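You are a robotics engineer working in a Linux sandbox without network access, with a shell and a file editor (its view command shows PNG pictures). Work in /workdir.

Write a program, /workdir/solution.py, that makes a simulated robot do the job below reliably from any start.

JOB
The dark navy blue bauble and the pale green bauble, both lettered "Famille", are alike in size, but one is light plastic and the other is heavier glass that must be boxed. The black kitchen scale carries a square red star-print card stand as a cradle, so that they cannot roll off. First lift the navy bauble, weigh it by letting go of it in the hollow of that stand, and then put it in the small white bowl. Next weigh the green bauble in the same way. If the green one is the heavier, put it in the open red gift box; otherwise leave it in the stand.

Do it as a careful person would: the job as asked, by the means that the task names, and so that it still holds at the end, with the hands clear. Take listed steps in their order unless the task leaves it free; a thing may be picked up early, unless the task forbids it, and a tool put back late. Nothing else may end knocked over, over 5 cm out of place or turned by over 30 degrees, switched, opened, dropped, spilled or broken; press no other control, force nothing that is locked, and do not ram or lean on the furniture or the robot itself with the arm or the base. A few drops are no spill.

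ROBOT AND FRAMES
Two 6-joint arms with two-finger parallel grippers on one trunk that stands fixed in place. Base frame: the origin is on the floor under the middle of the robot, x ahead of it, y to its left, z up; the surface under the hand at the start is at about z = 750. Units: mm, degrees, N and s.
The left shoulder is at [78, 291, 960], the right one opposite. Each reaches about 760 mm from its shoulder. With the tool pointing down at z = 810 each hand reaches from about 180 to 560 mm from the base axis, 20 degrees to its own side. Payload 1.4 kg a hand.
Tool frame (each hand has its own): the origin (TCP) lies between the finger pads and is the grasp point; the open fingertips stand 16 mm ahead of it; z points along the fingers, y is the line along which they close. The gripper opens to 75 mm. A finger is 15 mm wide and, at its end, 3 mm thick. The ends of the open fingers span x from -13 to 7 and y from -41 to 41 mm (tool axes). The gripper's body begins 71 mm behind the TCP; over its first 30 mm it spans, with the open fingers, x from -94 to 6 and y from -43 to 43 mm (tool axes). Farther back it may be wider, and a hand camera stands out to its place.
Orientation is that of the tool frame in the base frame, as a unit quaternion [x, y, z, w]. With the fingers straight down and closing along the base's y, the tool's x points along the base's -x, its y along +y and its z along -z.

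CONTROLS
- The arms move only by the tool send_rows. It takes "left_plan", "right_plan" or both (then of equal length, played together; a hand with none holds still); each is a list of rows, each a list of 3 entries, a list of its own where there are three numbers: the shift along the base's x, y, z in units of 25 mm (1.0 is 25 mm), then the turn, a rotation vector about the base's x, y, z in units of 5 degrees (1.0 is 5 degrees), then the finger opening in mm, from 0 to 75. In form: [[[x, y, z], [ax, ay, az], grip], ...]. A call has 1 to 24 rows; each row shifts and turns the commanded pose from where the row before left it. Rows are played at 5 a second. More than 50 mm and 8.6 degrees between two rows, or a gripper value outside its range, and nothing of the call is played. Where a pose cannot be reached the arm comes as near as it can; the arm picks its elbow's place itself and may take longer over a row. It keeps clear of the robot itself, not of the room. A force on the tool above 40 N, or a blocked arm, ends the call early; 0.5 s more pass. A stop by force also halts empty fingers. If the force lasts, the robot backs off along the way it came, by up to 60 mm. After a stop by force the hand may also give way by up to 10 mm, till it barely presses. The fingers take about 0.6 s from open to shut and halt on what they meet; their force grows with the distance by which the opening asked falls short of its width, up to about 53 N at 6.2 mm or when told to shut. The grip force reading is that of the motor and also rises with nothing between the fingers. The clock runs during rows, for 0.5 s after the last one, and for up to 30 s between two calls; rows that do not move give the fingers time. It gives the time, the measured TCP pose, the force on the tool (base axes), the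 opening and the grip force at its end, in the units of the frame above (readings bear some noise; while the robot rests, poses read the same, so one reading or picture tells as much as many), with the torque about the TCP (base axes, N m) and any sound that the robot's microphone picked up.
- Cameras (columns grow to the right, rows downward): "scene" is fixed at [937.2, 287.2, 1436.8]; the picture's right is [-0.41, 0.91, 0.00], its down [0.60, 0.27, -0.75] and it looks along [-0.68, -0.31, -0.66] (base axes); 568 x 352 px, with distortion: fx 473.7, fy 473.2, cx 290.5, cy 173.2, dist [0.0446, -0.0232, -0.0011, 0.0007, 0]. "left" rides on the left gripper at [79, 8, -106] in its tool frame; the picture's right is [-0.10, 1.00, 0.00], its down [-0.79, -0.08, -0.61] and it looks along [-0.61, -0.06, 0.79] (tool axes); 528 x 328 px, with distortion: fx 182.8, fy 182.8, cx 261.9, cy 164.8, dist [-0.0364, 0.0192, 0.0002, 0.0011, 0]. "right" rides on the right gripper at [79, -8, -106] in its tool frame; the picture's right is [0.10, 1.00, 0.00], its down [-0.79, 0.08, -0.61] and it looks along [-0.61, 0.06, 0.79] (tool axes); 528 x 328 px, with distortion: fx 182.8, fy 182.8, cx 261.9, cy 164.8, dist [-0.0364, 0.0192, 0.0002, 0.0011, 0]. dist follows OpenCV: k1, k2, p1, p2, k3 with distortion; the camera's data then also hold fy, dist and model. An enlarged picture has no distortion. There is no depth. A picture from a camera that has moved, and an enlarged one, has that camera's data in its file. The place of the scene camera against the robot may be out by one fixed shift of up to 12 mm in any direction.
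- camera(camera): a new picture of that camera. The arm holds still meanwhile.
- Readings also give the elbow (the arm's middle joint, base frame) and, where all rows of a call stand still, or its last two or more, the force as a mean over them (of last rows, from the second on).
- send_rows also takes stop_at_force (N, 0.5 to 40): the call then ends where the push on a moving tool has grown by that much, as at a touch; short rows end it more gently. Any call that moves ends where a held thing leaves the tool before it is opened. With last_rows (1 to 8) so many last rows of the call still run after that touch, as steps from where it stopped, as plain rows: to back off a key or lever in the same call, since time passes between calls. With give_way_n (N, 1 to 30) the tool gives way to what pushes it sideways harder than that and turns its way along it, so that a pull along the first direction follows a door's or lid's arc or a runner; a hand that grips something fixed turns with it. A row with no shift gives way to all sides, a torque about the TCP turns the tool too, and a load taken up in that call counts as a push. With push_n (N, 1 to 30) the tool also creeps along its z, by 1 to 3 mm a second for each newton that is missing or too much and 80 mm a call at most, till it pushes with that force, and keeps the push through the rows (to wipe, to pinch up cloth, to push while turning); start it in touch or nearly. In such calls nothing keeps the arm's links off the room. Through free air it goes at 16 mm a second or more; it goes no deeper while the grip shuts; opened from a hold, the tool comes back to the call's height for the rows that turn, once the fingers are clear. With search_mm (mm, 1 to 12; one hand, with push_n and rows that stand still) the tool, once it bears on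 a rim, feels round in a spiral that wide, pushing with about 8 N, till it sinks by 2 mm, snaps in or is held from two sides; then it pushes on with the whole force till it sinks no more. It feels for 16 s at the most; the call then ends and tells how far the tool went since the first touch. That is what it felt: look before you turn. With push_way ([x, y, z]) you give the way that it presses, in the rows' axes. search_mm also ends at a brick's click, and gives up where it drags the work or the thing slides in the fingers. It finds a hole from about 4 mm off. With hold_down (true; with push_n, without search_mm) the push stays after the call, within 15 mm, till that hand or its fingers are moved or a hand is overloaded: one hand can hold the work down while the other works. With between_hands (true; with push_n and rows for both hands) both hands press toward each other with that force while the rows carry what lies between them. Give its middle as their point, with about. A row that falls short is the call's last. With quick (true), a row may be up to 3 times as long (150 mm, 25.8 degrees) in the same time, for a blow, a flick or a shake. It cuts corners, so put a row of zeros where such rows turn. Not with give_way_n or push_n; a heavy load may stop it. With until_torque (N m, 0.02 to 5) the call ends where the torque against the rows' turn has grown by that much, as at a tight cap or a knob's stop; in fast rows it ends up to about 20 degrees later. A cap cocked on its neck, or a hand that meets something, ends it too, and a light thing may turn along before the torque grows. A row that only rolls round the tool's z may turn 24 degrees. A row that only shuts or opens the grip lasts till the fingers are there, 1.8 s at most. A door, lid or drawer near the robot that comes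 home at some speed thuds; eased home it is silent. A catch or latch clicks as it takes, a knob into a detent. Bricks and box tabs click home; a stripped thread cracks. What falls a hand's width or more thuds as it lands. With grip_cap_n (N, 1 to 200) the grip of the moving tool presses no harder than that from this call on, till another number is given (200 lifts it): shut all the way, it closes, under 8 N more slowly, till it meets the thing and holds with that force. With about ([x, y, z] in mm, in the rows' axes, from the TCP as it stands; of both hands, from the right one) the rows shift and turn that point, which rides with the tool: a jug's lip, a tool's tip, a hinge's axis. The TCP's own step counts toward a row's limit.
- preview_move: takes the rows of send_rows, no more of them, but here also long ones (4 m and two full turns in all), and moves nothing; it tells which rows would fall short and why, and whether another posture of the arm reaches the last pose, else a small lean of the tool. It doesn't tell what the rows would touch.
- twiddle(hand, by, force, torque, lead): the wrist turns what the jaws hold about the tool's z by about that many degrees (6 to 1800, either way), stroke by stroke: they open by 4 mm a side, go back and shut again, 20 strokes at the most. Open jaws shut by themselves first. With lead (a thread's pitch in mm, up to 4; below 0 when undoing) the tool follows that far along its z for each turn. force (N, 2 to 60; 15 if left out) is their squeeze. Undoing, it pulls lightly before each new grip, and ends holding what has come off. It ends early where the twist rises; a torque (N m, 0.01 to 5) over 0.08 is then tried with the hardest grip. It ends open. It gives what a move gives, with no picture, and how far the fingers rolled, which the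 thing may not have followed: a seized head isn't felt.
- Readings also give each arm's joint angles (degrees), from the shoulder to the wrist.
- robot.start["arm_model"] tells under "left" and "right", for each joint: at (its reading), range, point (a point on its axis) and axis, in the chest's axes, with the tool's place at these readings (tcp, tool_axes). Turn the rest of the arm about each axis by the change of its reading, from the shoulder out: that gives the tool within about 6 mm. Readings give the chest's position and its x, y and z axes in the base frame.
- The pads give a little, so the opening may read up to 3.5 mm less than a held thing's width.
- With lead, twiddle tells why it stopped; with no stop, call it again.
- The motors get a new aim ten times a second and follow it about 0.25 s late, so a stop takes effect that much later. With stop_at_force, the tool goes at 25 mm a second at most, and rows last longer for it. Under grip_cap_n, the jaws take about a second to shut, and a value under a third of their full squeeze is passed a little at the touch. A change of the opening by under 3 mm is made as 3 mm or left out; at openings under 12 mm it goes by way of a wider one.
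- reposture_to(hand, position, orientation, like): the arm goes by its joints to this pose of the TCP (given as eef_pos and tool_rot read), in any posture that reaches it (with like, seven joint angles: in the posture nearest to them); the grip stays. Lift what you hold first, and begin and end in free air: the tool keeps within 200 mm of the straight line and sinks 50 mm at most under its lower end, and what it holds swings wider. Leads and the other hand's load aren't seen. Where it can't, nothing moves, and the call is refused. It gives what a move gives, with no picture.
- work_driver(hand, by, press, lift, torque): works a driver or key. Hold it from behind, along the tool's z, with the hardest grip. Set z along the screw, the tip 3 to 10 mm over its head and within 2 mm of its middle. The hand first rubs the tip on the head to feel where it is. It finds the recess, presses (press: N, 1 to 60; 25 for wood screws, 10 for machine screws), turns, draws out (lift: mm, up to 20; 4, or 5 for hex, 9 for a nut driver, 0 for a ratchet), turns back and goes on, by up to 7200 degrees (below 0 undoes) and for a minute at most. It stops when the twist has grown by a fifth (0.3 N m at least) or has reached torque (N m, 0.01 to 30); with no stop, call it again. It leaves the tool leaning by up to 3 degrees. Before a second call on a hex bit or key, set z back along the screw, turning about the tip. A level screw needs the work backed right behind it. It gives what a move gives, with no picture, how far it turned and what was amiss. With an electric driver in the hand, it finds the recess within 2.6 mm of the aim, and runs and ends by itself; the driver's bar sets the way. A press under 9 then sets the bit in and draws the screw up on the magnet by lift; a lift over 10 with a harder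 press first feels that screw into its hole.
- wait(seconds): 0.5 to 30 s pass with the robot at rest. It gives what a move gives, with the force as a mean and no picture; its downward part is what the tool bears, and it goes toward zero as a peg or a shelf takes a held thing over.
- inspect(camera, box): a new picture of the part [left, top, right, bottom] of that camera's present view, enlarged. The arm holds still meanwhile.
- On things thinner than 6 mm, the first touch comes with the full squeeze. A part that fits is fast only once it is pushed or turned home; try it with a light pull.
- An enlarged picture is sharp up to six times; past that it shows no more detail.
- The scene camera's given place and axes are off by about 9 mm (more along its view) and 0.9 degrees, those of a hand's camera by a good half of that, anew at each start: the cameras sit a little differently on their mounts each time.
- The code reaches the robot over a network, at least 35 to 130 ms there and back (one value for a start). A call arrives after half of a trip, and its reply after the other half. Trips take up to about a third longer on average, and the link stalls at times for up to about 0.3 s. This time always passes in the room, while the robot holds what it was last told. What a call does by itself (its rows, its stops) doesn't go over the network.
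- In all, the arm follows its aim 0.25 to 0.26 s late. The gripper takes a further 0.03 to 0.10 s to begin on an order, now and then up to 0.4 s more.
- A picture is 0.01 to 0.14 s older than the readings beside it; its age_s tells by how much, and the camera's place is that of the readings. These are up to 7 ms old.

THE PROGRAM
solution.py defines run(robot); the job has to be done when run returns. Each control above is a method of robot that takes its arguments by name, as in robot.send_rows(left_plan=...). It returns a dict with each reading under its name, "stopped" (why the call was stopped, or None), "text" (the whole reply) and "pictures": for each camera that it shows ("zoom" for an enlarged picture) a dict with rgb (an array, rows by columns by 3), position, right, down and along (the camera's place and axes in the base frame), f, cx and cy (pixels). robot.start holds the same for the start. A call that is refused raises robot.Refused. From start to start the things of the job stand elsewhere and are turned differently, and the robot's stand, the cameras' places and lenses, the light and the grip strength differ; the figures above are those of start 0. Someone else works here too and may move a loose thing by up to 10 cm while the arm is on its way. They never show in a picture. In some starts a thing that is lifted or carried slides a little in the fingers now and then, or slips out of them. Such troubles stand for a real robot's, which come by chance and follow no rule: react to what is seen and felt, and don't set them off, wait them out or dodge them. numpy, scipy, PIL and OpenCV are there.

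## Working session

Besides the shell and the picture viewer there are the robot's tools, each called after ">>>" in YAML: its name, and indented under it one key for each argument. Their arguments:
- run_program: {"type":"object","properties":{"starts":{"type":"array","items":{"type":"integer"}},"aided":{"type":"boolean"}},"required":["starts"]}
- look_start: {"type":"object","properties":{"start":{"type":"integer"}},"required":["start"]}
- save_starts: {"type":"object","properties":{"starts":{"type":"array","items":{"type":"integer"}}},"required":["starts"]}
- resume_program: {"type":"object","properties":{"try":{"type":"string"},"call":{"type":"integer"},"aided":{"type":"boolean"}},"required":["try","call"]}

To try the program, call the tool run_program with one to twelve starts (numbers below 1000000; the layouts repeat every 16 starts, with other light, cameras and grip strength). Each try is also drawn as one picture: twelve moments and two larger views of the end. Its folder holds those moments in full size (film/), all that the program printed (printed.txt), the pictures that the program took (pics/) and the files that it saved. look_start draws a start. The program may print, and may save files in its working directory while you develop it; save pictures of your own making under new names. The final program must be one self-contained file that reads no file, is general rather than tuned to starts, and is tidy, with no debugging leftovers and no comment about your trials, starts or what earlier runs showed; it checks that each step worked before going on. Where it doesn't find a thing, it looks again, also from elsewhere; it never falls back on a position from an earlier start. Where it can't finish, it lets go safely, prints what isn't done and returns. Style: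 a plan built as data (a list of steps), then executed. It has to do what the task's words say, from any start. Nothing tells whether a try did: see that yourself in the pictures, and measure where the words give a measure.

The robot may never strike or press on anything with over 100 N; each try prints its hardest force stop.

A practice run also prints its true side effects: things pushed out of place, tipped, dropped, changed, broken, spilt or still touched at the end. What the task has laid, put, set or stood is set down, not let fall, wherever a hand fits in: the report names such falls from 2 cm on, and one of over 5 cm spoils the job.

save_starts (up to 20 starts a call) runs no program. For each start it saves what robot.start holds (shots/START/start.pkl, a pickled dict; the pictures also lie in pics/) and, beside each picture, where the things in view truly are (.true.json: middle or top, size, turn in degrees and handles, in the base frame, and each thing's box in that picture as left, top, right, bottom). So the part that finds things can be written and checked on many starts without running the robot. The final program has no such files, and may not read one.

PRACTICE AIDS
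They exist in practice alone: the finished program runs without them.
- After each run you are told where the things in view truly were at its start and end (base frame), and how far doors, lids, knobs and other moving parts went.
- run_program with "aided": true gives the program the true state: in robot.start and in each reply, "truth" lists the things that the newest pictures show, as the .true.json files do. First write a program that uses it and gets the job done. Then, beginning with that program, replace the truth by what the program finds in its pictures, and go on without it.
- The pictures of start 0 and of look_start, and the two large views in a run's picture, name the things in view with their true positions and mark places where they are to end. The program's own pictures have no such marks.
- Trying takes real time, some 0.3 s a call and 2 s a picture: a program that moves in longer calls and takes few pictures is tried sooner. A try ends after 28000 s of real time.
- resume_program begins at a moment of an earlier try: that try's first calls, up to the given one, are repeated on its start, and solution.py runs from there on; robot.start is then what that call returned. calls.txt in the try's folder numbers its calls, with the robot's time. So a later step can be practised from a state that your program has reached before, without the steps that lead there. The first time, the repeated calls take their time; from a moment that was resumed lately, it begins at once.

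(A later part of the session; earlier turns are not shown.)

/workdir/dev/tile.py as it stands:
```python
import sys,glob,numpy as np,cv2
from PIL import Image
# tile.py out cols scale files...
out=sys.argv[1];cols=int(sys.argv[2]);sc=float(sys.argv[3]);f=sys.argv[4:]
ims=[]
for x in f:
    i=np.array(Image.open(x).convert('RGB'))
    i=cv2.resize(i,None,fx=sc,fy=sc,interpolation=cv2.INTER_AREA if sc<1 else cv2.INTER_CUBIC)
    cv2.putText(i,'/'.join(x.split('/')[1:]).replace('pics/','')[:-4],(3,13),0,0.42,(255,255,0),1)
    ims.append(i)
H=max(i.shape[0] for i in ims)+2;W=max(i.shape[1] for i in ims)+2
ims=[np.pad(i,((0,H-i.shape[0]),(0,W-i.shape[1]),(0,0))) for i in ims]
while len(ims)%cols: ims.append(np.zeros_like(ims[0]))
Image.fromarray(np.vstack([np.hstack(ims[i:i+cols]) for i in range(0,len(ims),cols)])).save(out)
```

View /workdir/dev/m1.png

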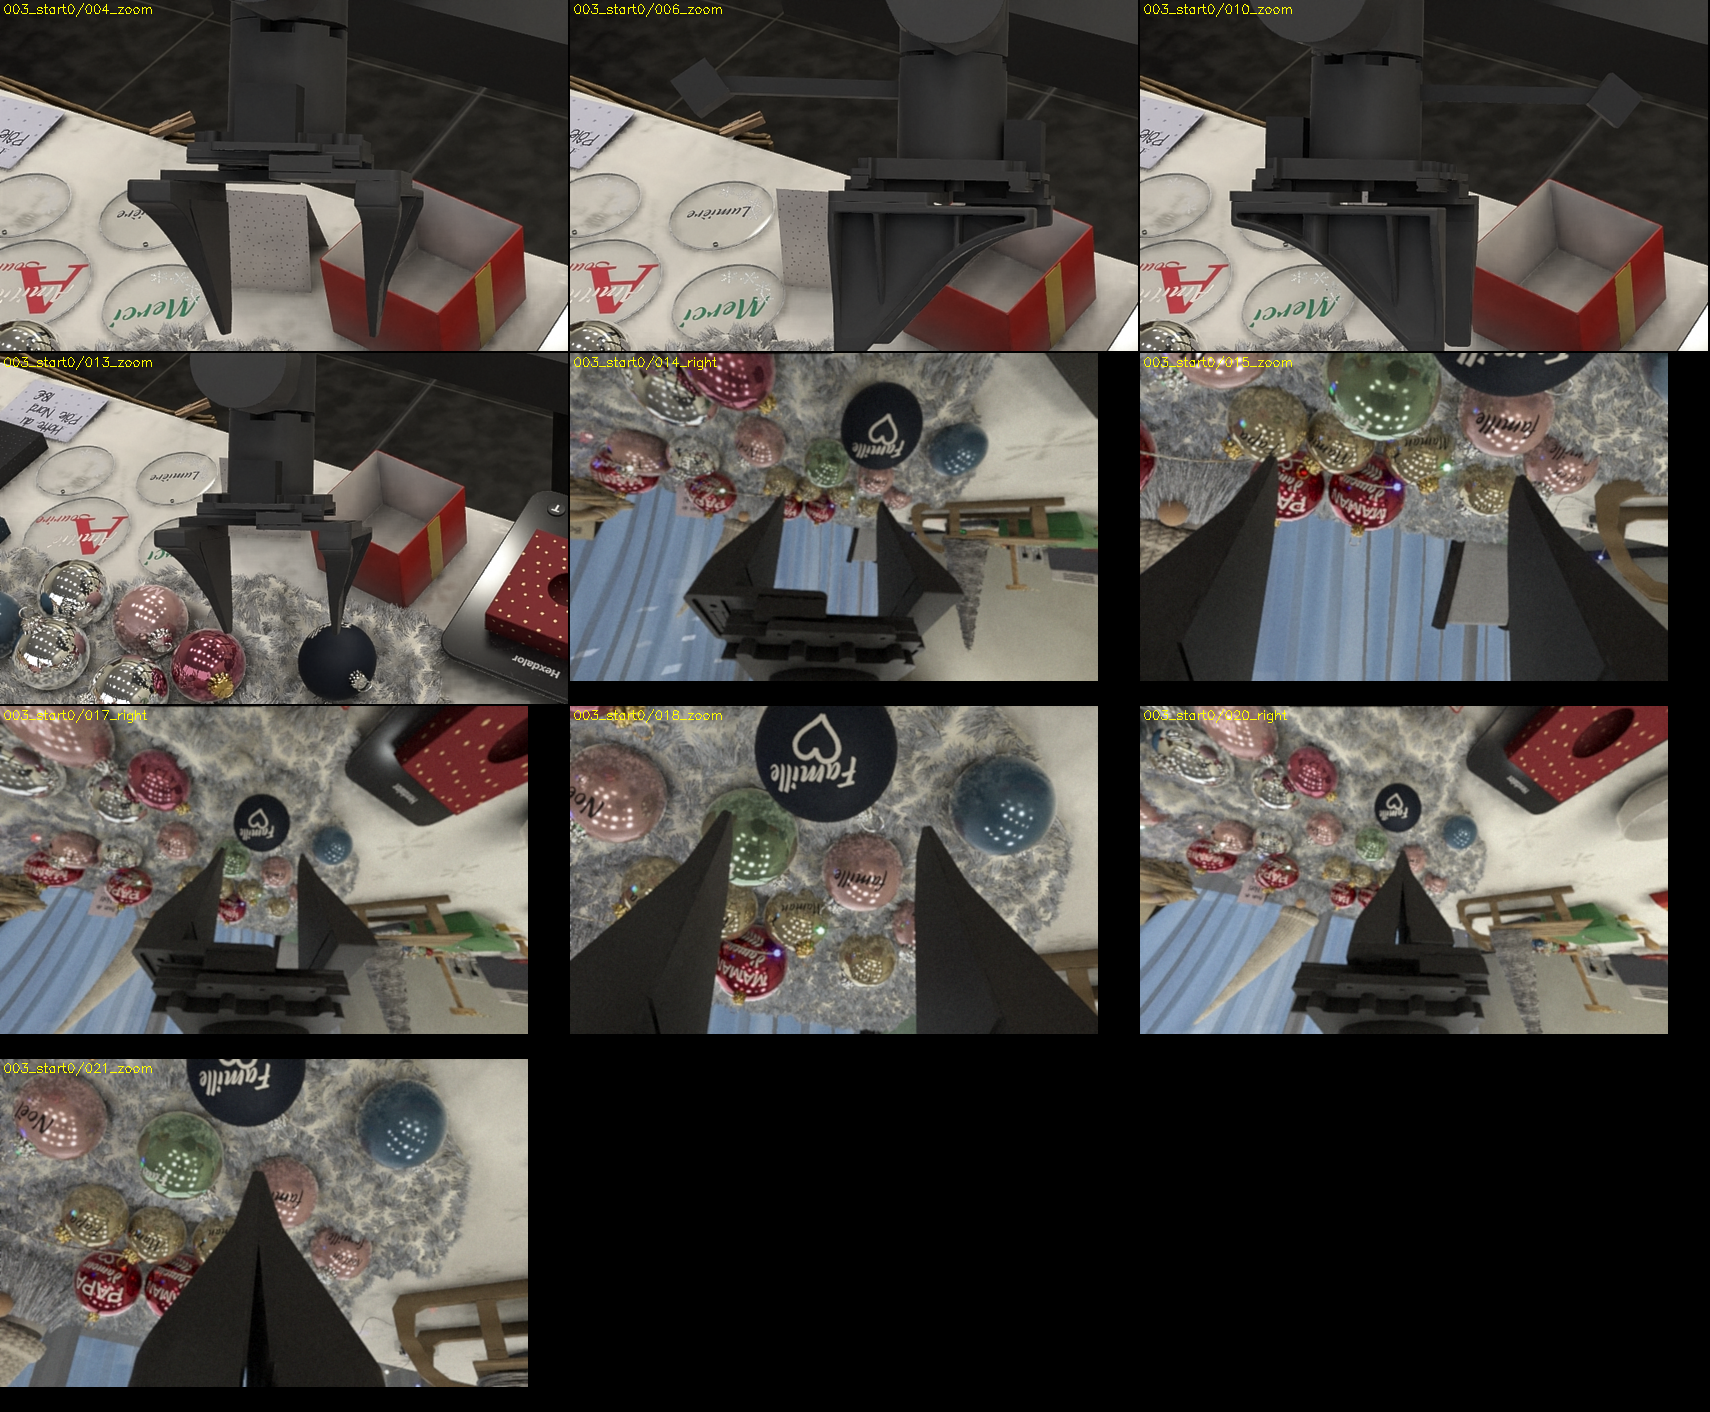

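```bash
cd /workdir
cat > solution.py <<'E'
import numpy as np, pickle
from scipy.spatial.transform import Rotation as Rot
LOG=[]
def ori(az,tilt,roll=0):
    D=np.diag([-1.,1,-1])
    return Rot.from_euler('ZYZ',[az,-tilt,roll],degrees=True).as_matrix()@D
AX={'left':np.array([60,300.]),'right':np.array([60,-300.])}
def azim(h,p): d=p[:2]-AX[h]; return np.degrees(np.arctan2(d[1],d[0]))
def reach(h,p,R):
    W=p-166*R[:,2]-44*R[:,0]
    d=W[:2]-AX[h]; e=np.r_[d/np.linalg.norm(d),0]
    u=np.array([R[:,2]@e,R[2,2]]);u/=np.linalg.norm(u)
    j=np.array([np.linalg.norm(d)-20,W[2]-960])-74*u
    L=np.linalg.norm(j)
    if L>507: return False
    fore=np.arctan2(j[1],j[0])-np.arccos((L*L+252**2-264**2)/(2*L*252))
    q4=np.degrees(fore-np.arctan2(u[1],u[0]))-13.8
    return q4<84
def best(h,p,roll,t0=0):
    for t in range(t0,70,2):
        R=ori(azim(h,p),t,roll)
        if reach(h,p,R) and reach(h,p-70*R[:,2],R): return R,t
def run(robot):
    np.set_printoptions(precision=1,suppress=True,linewidth=200)
    S={'r':dict(robot.start),'truth':robot.start['truth']}
    st=robot.start
    def pose(h): return np.array(S['r'][h+'_eef_pos']),Rot.from_quat(S['r'][h+'_tool_rot']).as_matrix()
    cmd={h:list(pose(h)) for h in AX}; grip={h:75 for h in AX}
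    def call(name,tag='',**k):
        r=getattr(robot,name)(**k); LOG.append((name,tag,k,r,dict(S['r'])))
        if 'left_eef_pos' in r: S['r']=r
        if 'truth' in r: S['truth']=r['truth']
        return r
    def go(h,p,R,step=25,**k):
        p=np.array(p,float)
        dp=p-cmd[h][0]; rv=Rot.from_matrix(R@cmd[h][1].T).as_rotvec(degrees=True)
        n=int(min(24,max(1,np.ceil(np.linalg.norm(dp)/step),np.ceil(np.linalg.norm(rv)/6))))
        rows=[[(dp/n/25).tolist(),(rv/n/5).tolist(),grip[h]]]*n
        r=call('send_rows',**{h+'_plan':rows},**k); cmd[h]=[p,R]
        if r['stopped']: print('STOP',r['stopped'])
    def settle(h,p,R,step=25):
        go(h,p,R,step); es=[]
        for i in range(6):
            e=p-pose(h)[0]; es.append(e)
            if np.linalg.norm(e)<1.2: break
            go(h,cmd[h][0]+0.9*e,R)
        print('  settle',*es)
    def fingers(h,g,**k):
        grip[h]=g
        r=call('send_rows',**{h+'_plan':[[[0,0,0],[0,0,0],g]]*4},**k)
        print('  grip',g,r[h+'_finger_gap'],r[h+'_finger_force'],r['stopped'])
    def things():
        t=S['truth']; return t['things'] if isinstance(t,dict) else t
    def where(n):
        call('camera','truth',camera='scene')
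        t=things()
        i={'navy':0,'stand':1,'bowl':2,'green':3,'box':4}[n]
        return np.array(t[i].get('centre',t[i].get('top'))),t[i]['yaw']
    def shot(h,tag,box=(187,55,337,205)):
        call('camera',tag,camera=h)
        if box: call('inspect',tag,camera=h,box=list(box))
        t=things(); p,R=pose(h)
        print('  ',tag,'navy',R.T@(np.array(t[0].get('centre',[0,0,0]))-p),'green',R.T@(np.array(t[3].get('centre',[0,0,0]))-p))
    def travel(h,p,R):
        go(h,p,R)
    def park(h):
        p=np.array([280,330. if h=='left' else -330,980]); go(h,p,ori(0,0))
    def pick(h,n,roll,t0=10):
        p,_=where(n); R,t=best(h,p,roll,t0); print('pick',h,n,p,t)
        c=p-R@np.array([0,0,4.])
        go(h,c-120*R[:,2],R); shot(h,'far '+n)
        p,_=where(n); c=p-R@np.array([0,0,4.])
        settle(h,c-55*R[:,2],R); shot(h,'near '+n)
        settle(h,c,R,10); shot(h,'at '+n)
        fingers(h,0,grip_cap_n=15); shot(h,'shut '+n)
        go(h,c-90*R[:,2],R,12); shot(h,'lifted '+n)
    def place(h,n,tgt,z,roll,t0):
        p,yaw=where(tgt); p=np.array([p[0],p[1],z])
        if tgt=='box': roll=(yaw-azim(h,p)+45)%90-45
        R,t=best(h,p+[0,0,70],roll,t0); print('place',h,n,tgt,p,t,roll)
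        c=p-R@np.array([0,0,4.])
        go(h,np.r_[c[:2],890],R); shot(h,'far '+tgt,None)
        settle(h,c+[0,0,45 if tgt!='stand' else 25],R); shot(h,'near '+tgt,(130,20,394,200))
        settle(h,c,R,8); shot(h,'at '+tgt,(130,20,394,200))
        print('  ball before',where(n))
        fingers(h,67); print('  ball after',where(n))
        go(h,c+[0,0,50],R,10); fingers(h,75)
        go(h,np.r_[c[:2]-40*R[:2,2],910],R); shot(h,'left '+tgt,None); print('  ball after',where(n))
        if tgt=='stand':
            pic=LOG[-2][3]['pictures'][h]
            d=p+[-100,8,0]; d[2]=774; d=d-pic['position']; zz=d@pic['along']
            u=pic['cx']+pic['f']*(d@pic['right'])/zz; v=pic['cy']+pic['f']*(d@pic['down'])/zz
            if v>0: call('inspect','display',camera=h,box=[int(max(0,u-80)),int(max(0,v-60)),int(u+80),int(v+60)])
    park('left'); park('right'); shot('left','park'); shot('right','park')
    pick('right','navy',20); place('right','navy','stand',819,0,20); park('right')
    pick('left','navy',70); place('left','navy','bowl',794,0,20); park('left')
    pick('right','green',10); place('right','green','stand',819,0,20)
    pick('right','green',0,20); place('right','green','box',798,0,20); park('right')
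    pickle.dump(LOG,open('log.pkl','wb'))
E
```

```text
(no output)
```

>>> run_program:
  starts: [0]
  aided: true

```text
start 0: the program ran to its end; ended at 145 s after 191 calls; force stops 0; side effects: none; picture: runs/004_start0/film.png
truly, at the start (base frame, mm): bauble middle [541.0, -47.0, 814.0], turned -27.0 degrees; red star-print card stand top [381.0, 81.0, 785.0], turned -93.0 degrees; bead bowl top [368.0, 269.0, 754.0], turned 99.0 degrees; bauble middle [642.0, -45.0, 801.0], turned -32.0 degrees; gift box top [373.0, -99.0, 754.0], turned -7.0 degrees; gift box middle [373.0, -99.0, 786.0], turned -7.0 degrees; christmas disc price card middle [377.0, -234.0, 787.0], turned -72.0 degrees; kitchen scale tare button middle [277.0, 26.0, 774.0], slid to -0.0 (shut 0.0, open 2.0); star-print card stand middle [381.0, 81.0, 781.0], turned -90.0 degrees; kitchen scale middle [363.0, 80.0, 761.0], turned -90.0 degrees; weighing bowl middle [368.0, 269.0, 774.0], turned 99.0 degrees; acrylic disc middle [444.0, -287.0, 751.0], turned -52.0 degrees; bauble cap middle [557.0, -15.0, 823.0], turned -27.0 degrees; bauble middle [570.0, -153.0, 787.0], turned -32.0 degrees; bauble middle [553.0, -223.0, 790.0], turned -33.0 degrees; acrylic disc middle [367.0, -353.0, 751.0], turned -60.0 degrees
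truly, at the end (base frame, mm): bauble middle [377.0, 273.0, 785.0], turned -62.0 degrees; red star-print card stand top [378.0, 82.0, 785.0], turned -94.0 degrees; bead bowl top [368.0, 269.0, 754.0], turned 99.0 degrees; bauble middle [383.0, -92.0, 782.0], turned -95.0 degrees; gift box top [369.0, -109.0, 754.0], turned -6.0 degrees; bauble cap middle [409.0, 284.0, 800.0], turned -62.0 degrees; christmas disc price card middle [377.0, -234.0, 787.0], turned -72.0 degrees; weighing bowl middle [368.0, 269.0, 774.0], turned 99.0 degrees; acrylic disc middle [367.0, -353.0, 751.0], turned -60.0 degrees; wooden peg middle [263.0, -413.0, 746.0], turned -90.0 degrees; acrylic disc middle [444.0, -287.0, 751.0], turned -52.0 degrees; acrylic disc middle [400.0, -456.0, 751.0], turned -70.0 degrees; acrylic disc middle [469.0, -391.0, 751.0], turned -62.0 degrees; gift box middle [369.0, -109.0, 786.0], turned -6.0 degrees; eighteen euro price card middle [335.0, -548.0, 753.0], turned -86.0 degrees; bauble middle [554.0, -303.0, 789.0], turned -36.0 degrees
truly, parts that move: kitchen scale tare button slides from 0 (shut) to 2 (open) mm: -0 at the start, -0 to -0 on the way, -0 at the end
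-58.0)
  grip 67 67.0 0.1 None
  ball after (array([377., 273., 785.]), -62.0)
  grip 75 75.1 0.0 None
   left bowl navy [ 16.1   3.8 121.4] green [-267.1 -287.   203.8]
  ball after (array([377., 273., 785.]), -62.0)
pick right green [642. -45. 801.] 38
   far green navy [ 32.6 411.   69.6] green [ -1.    2.3 128.3]
  settle [ 1.6  2.1 -5.9] [0.7 1.1 0.6] [-1.5  0.  -0.3] [-1.5  0.  -0.5] [-2.2 -1.7 -1. ] [-0.3 -0.6  3.7]
   near green navy [ 29.5 407.9  -3.1] green [-1.6 -0.9 55.9]
  settle [-1.6 -2.3 -5.9] [-0.2 -0.8  0.4]
   at green navy [ 30.8 408.2 -56.1] green [ 0.3 -0.6  3.4]
  grip 0 59.2 9.6 None
   shut green navy [ 26.3 410.3 -61.7] green [-0.3  2.4  1.1]
   lifted green navy [ 23.9 411.1  27.7] green [0.3 2.8 2. ]
place right green stand [381.  81. 819.] 20 0
   far stand navy [-97.1 131.2 152.6] green [-1.2  3.   5.2]
  settle [-2.6  1.5 -7.3] [-1.5  0.2 -0. ] [ 0.3 -0.3  0.7]
   near stand navy [-114.6  126.3  109.2] green [-1.   2.2  5.8]
  settle [-2.2 -1.5 -8.8] [-0.9  0.6  0.3]
   at stand navy [-122.7  128.    86.5] green [-0.1  4.5  5.9]
  ball before (array([379.,  84., 817.]), -15.0)
  grip 67 67.0 0.0 None
  ball after (array([382.,  84., 815.]), -15.0)
  grip 75 75.1 0.1 None
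   left stand navy [-112.2  127.8  162.7] green [11.6  2.4 88. ]
  ball after (array([382.,  84., 815.]), -15.0)
pick right green [382.  84. 815.] 20
   far green navy [-119.5  127.4  196.7] green [  3.3   2.1 119.9]
  settle [-0.5  0.1 -7.9] [-1.4 -0.3 -0.7] [-0.7 -1.1 -0.4] [0.  0.9 2.1] [0.3 0.6 2.2] [1.1 0.9 2.1]
   near green navy [-121.2  125.8  136.9] green [ 0.9  0.4 59.4]
  settle [ 2.3  1.8 -3.1] [-0.6  0.4 -0.3]
   at green navy [-122.1  126.6   80.7] green [0.2 0.7 4.3]
  grip 0 59.2 10.6 None
   shut green navy [-121.9  125.4   80.1] green [-0.   3.5  3.9]
   lifted green navy [-130.9  126.   158.2] green [0.5 3.6 3.8]
place right green box [373. -99. 798.] 20 -39.70746220732235
   far box navy [ 74.1 341.6 161.6] green [3.  3.1 1.5]
  settle [-3.4 -1.4 -4.5] [-0.8 -0.4 -0.1]
   near box navy [ 65.2 348.9 128.4] green [2.2 2.9 1. ]
  settle [-4.1 -2.2 -4. ] [-2.  -1.8 -0.4] [ 0.3 -0.9  1.4] [ 0.2 -0.6  1.5] [ 0.  -0.3  1.4] [2.1 1.8 1.7]
   at box navy [ 50.1 362.   86.8] green [3.  2.6 1.2]
  ball before (array([366., -99., 799.]), -68.0)
  grip 67 66.3 0.1 None
  ball after (array([ 379., -100.,  786.]), -93.0)
  grip 75 75.1 0.0 None
   left box navy [ 66.1 345.5 185.4] green [ 10.3  -9.9 123.7]
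  ball after (array([383., -92., 782.]), -95.0)
```

```bash
cd /workdir; head -62 runs/004_start0/printed.txt | cut -c1-200; ls runs/004_start0/pics | wc -l
```

```text
   park navy [-261.2 -380.6  164.6] green [-362.3 -379.   176.8]
   park navy [-259.   286.   163.8] green [-360.   288.5  176.6]
pick right navy [541. -47. 814.] 16
   far navy navy [  2.9   4.3 130.6] green [-59.8 -66.1 169.1]
  settle [-1.   0.6 -9. ] [-1.2 -0.5 -0.5] [1.2 0.7 5.3] [0.3 0.4 0.8]
   near navy navy [-0.4  0.2 58.3] green [-63.2 -70.4  96.3]
  settle [ 0.   1.4 -4.6] [-1.7 -1.6 -3.4] [ 0.6 -0.   5.1] [1.8 1.4 5.1] [-3.6 -1.8 -9.1] [1.5 0.4 6.8]
   at navy navy [-1.8  0.7  3. ] green [-64.8 -70.   40.4]
  grip 0 59.2 10.3 None
   shut navy navy [-2.5  2.8  1. ] green [-63.5 -69.8  42.3]
   lifted navy navy [-2.5  2.6  1.4] green [-68.1 -70.5 120.8]
place right navy stand [381.  81. 819.] 20 0
   far stand navy [-2.2  3.8  5.7] green [ -41.8 -281.2  101.5]
  settle [-0.5 -1.4 -7.9] [-0.6  0.8 -0.1]
   near stand navy [-1.7  5.   4.8] green [ -52.  -279.9   69.7]
  settle [-0.6 -1.5 -8.3] [ 0.  -0.1 -1.5] [0.4 0.8 1.1] [0.6 0.8 1.7] [-0.4 -0.2  1.9] [-0.1 -0.1  1.9]
   at stand navy [-1.6  4.1  4.7] green [ -61.5 -280.9   44.2]
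  ball before (array([379.,  85., 817.]), -24.0)
  grip 67 67.0 0.1 None
  ball after (array([382.,  84., 816.]), -25.0)
  grip 75 75.1 0.1 None
   left stand navy [ 9.9  1.6 88.2] green [ -49.5 -280.5  125.4]
  ball after (array([382.,  84., 816.]), -25.0)
pick left navy [382.  84. 816.] 10
   far navy navy [ -4.   -5.3 127.3] green [-137.1 -255.9  190.2]
  settle [-1.5  1.2 -5.8] [-0.4 -0.3  0.2]
   near navy navy [ 0.4  0.7 58.8] green [-131.1 -249.5  126.5]
  settle [-1.1 -0.1 -5.6] [0.1 0.4 0.3]
   at navy navy [-0.4  0.2  3.6] green [-132.9 -249.5   71. ]
  grip 0 59.2 10.1 None
   shut navy navy [-1.2 -1.3  2.7] green [-131.3 -250.9   69.5]
   lifted navy navy [ 0.5 -0.7  3.8] green [-134.1 -257.3  150.2]
place left navy bowl [368. 269. 794.] 20 0
   far bowl navy [-1.7 -0.6  1.6] green [-260.3 -283.6  183.7]
  settle [-0.4  1.5 -3.5] [ 0.5  0.5 -0.4]
   near bowl navy [-1.8 -0.4  0.9] green [-270.6 -286.1  145.4]
  settle [-1.2 -0.4 -3.4] [-0.6 -0.4 -0.4]
   at bowl navy [-2.  -0.3 -0.1] green [-286.  -286.4  103. ]
  ball before (array([369., 269., 799.]), -58.0)
  grip 67 67.0 0.1 None
  ball after (array([377., 273., 785.]), -62.0)
  grip 75 75.1 0.0 None
   left bowl navy [ 16.1   3.8 121.4] green [-267.1 -287.   203.8]
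  ball after (array([377., 273., 785.]), -62.0)
pick right green [642. -45. 801.] 38
   far green navy [ 32.6 411.   69.6] green [ -1.    2.3 128.3]
  settle [ 1.6  2.1 -5.9] [0.7 1.1 0.6] [-1.5  0.  -0.3] [-1.5  0.  -0.5] [-2.2 -1.7 -1. ] [-0.3 -0.6  3.7]
   near green navy [ 29.5 407.9  -3.1] green [-1.6 -0.9 55.9]
  settle [-1.6 -2.3 -5.9] [-0.2 -0.8  0.4]
   at green navy [ 30.8 408.2 -56.1] green [ 0.3 -0.6  3.4]
  grip 0 59.2 9.6 None
   shut green navy [ 26.3 410.3 -61.7] green [-0.3  2.4  1.1]
   lifted green navy [ 23.9 411.1  27.7] green [0.3 2.8 2. ]
place right green stand [381.  81. 819.] 20 0
   far stand navy [-97.1 131.2 152.6] green [-1.2  3.   5.2]
  settle [-2.6  1.5 -7.3] [-1.5  0.2 -0. ] [ 0.3 -0.3  0.7]
   near stand navy [-114.6  126.3  109.2] green [-1.   2.2  5.8]
  settle [-2.2 -1.5 -8.8] [-0.9  0.6  0.3]
   at stand navy [-122.7  128.    86.5] green [-0.1  4.5  5.9]
  ball before (array([379.,  84., 817.]), -15.0)
  grip 67 67.0 0.0 None
  ball after (array([382.,  84., 815.]), -15.0)
194
```

View /workdir/runs/004_start0/film.png

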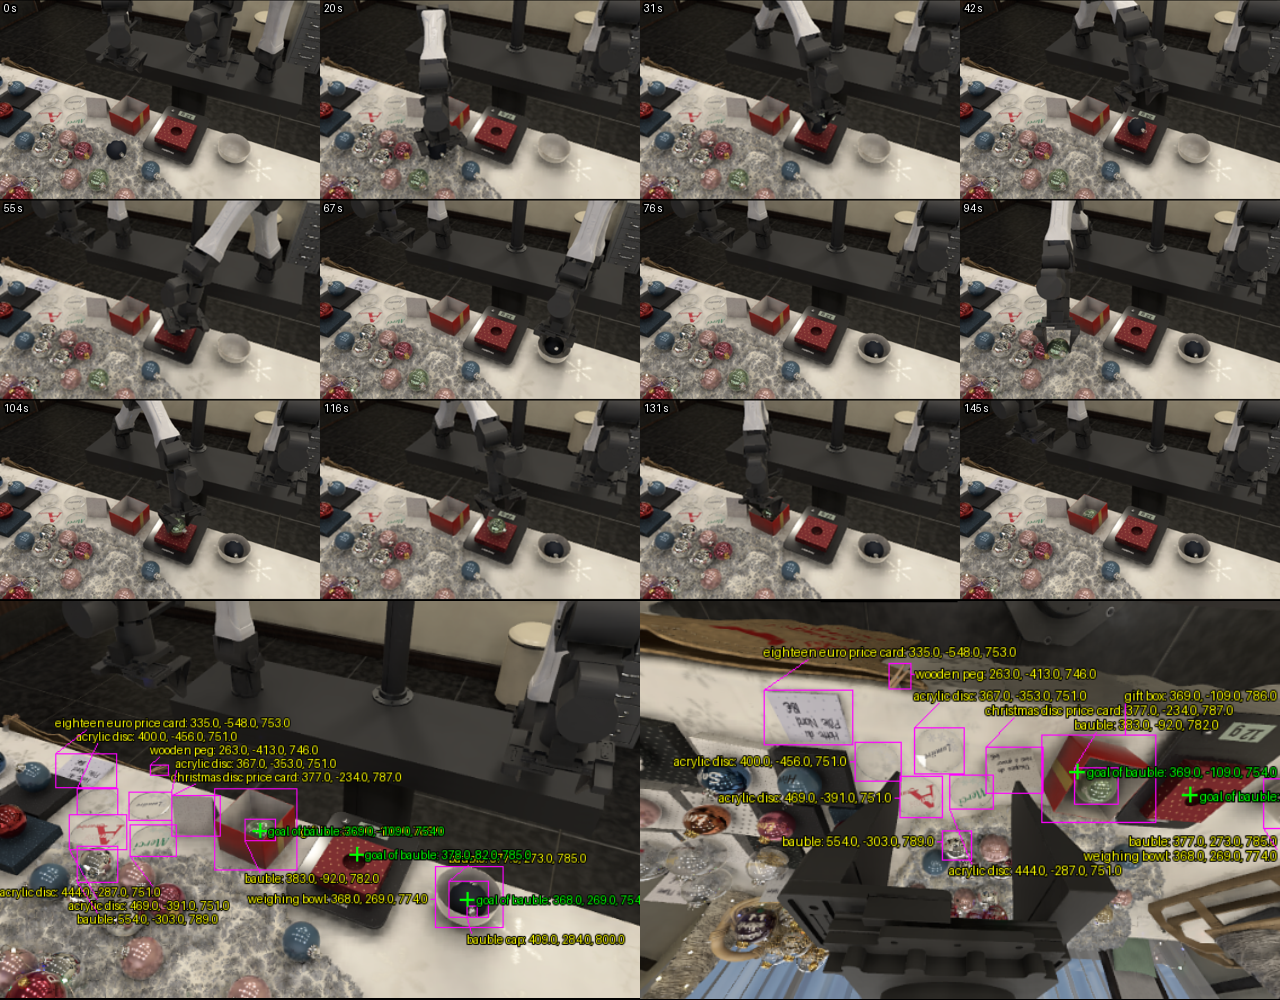

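```bash
cd /workdir; cat > dev/logtile.py <<'E'
import sys,pickle,re,numpy as np,cv2
from PIL import Image
L=pickle.load(open(sys.argv[1]+'/log.pkl','rb')); pat=sys.argv[2]; cols=int(sys.argv[3]); sc=float(sys.argv[4])
ims=[]
for i,(name,tag,k,r,prev) in enumerate(L):
    for c,p in r.get('pictures',{}).items():
        t=f'{i} {c} {tag}'
        if re.search(pat,t):
            im=cv2.resize(p['rgb'],(int(528*sc),int(328*sc)),interpolation=cv2.INTER_AREA)
            cv2.putText(im,t,(3,13),0,0.45,(255,255,0),1); ims.append(im)
while len(ims)%cols: ims.append(np.zeros_like(ims[0]))
Image.fromarray(np.vstack([np.hstack(ims[i:i+cols]) for i in range(0,len(ims),cols)])).save('dev/m1.png')
E
python3 dev/logtile.py runs/004_start0 '(zoom (display|near|at (stand|box|bowl)|lifted green|park))|((right|left) (far (box|bowl)|left stand))' 4 0.8
```

```text
(no output)
```

View /workdir/dev/m1.png

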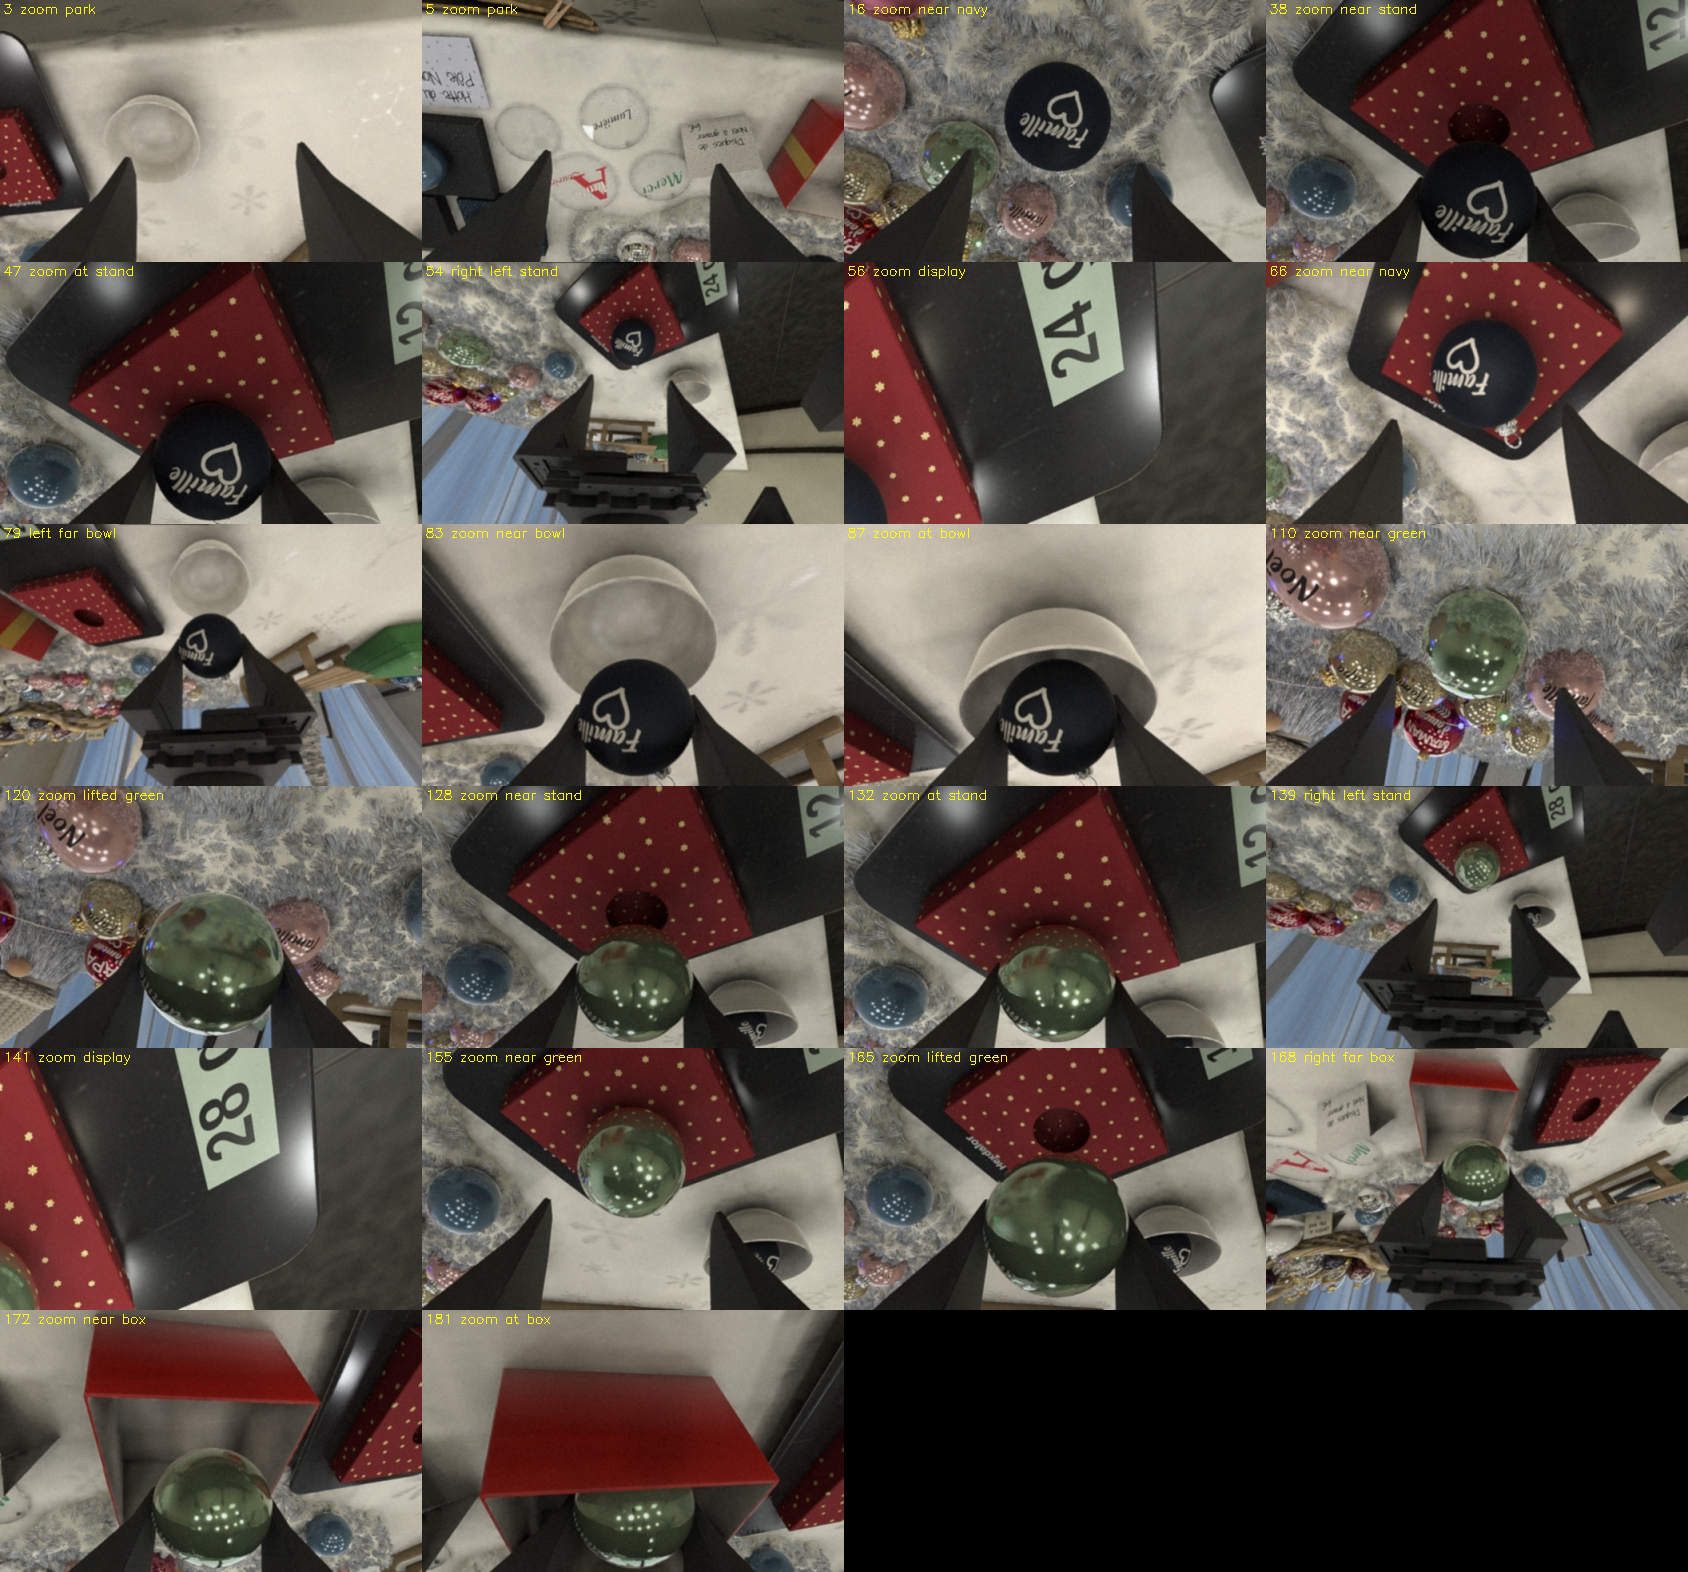

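```bash
cd /workdir; df -h . | tail -1; du -sh runs/004_start0; python3 - <<'E'
s=open('solution.py').read()
s=s.replace("r=getattr(robot,name)(**k); LOG.append((name,tag,k,r,dict(S['r'])))","r=getattr(robot,name)(**k); LOG.append((name,tag,k,{a:b for a,b in r.items() if not(tag=='truth' and a=='pictures')},{a:b for a,b in S['r'].items() if a!='pictures'}))")
i=s.index("        if tgt=='stand':\n"); j=s.index("    park('left'); park('right')")
s=s[:i]+'''        if tgt=='stand':
            d=p+[-100,8,0]; d[2]=774
            R=ori(azim(h,d),10,0); go(h,d+[0,0,150],R); shot(h,'scale',None)
            pic=LOG[-1][3]['pictures'][h]; zoom(h,pic,d,60,'display')
            zoom('scene',st['pictures']['scene'],d,30,'display scene')
    def zoom(cam,pic,d,half,tag):
        d=d-pic['position']; zz=d@pic['along']
        u=pic['cx']+pic['f']*(d@pic['right'])/zz; v=pic['cy']+pic['f']*(d@pic['down'])/zz
        H,W=pic['rgb'].shape[:2]
        call('inspect',tag,camera=cam,box=[int(max(0,u-half)),int(max(0,v-half)),int(min(W,u+half)),int(min(H,v+half))])
    def survey(names):
        call('camera','survey',camera='scene')
        for n in names:
            t=things()[{'navy':0,'stand':1,'bowl':2,'green':3,'box':4}[n]]
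            zoom('scene',st['pictures']['scene'],np.array(t.get('centre',t.get('top')))+[0,0,0 if n in('navy','green') else 35],45 if n in('navy','green') else 55,'survey '+n)
'''+s[j:]
s=s.replace("shot('right','park')\n","shot('right','park'); survey(['navy','green','stand','box','bowl'])\n")
s=s.replace("place('right','navy','stand',819,0,20); park('right')","place('right','navy','stand',819,0,20); park('right'); survey(['navy'])")
s=s.replace("place('right','green','stand',819,0,20)\n","place('right','green','stand',819,0,20); survey(['green'])\n")
s=s.replace("place('right','green','box',798,0,20); park('right')","place('right','green','box',798,0,20); park('right'); survey(['navy','green'])")
s=s.replace("print('  settle',*es)","pass").replace("fingers(h,67)","fingers(h,65)").replace("go(h,c+[0,0,50],R,10); fingers(h,75)","go(h,c+[0,0,60],R,10); fingers(h,75)")
s=s.replace("print('  ',tag,'navy',R.T@(np.array(t[0].get('centre',[0,0,0]))-p),'green',R.T@(np.array(t[3].get('centre',[0,0,0]))-p))","""
        if tag.split()[0] in ('shut','lifted','at'): print('  ',tag,min([R.T@(np.array(t[i].get('centre',[0,0,0]))-p) for i in (0,3)],key=np.linalg.norm),S['r'][h+'_finger_gap'])""")
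s=s.replace("def run(robot):","def run(robot):\n    try: main(robot)\n    finally: pickle.dump(LOG,open('log.pkl','wb'))\ndef main(robot):")
open('solution.py','w').write(s)
E
cp solution.py dev/collect1.py
```

```text
/dev/vda        252G  1.5G   80G   2% /
83M	runs/004_start0
```

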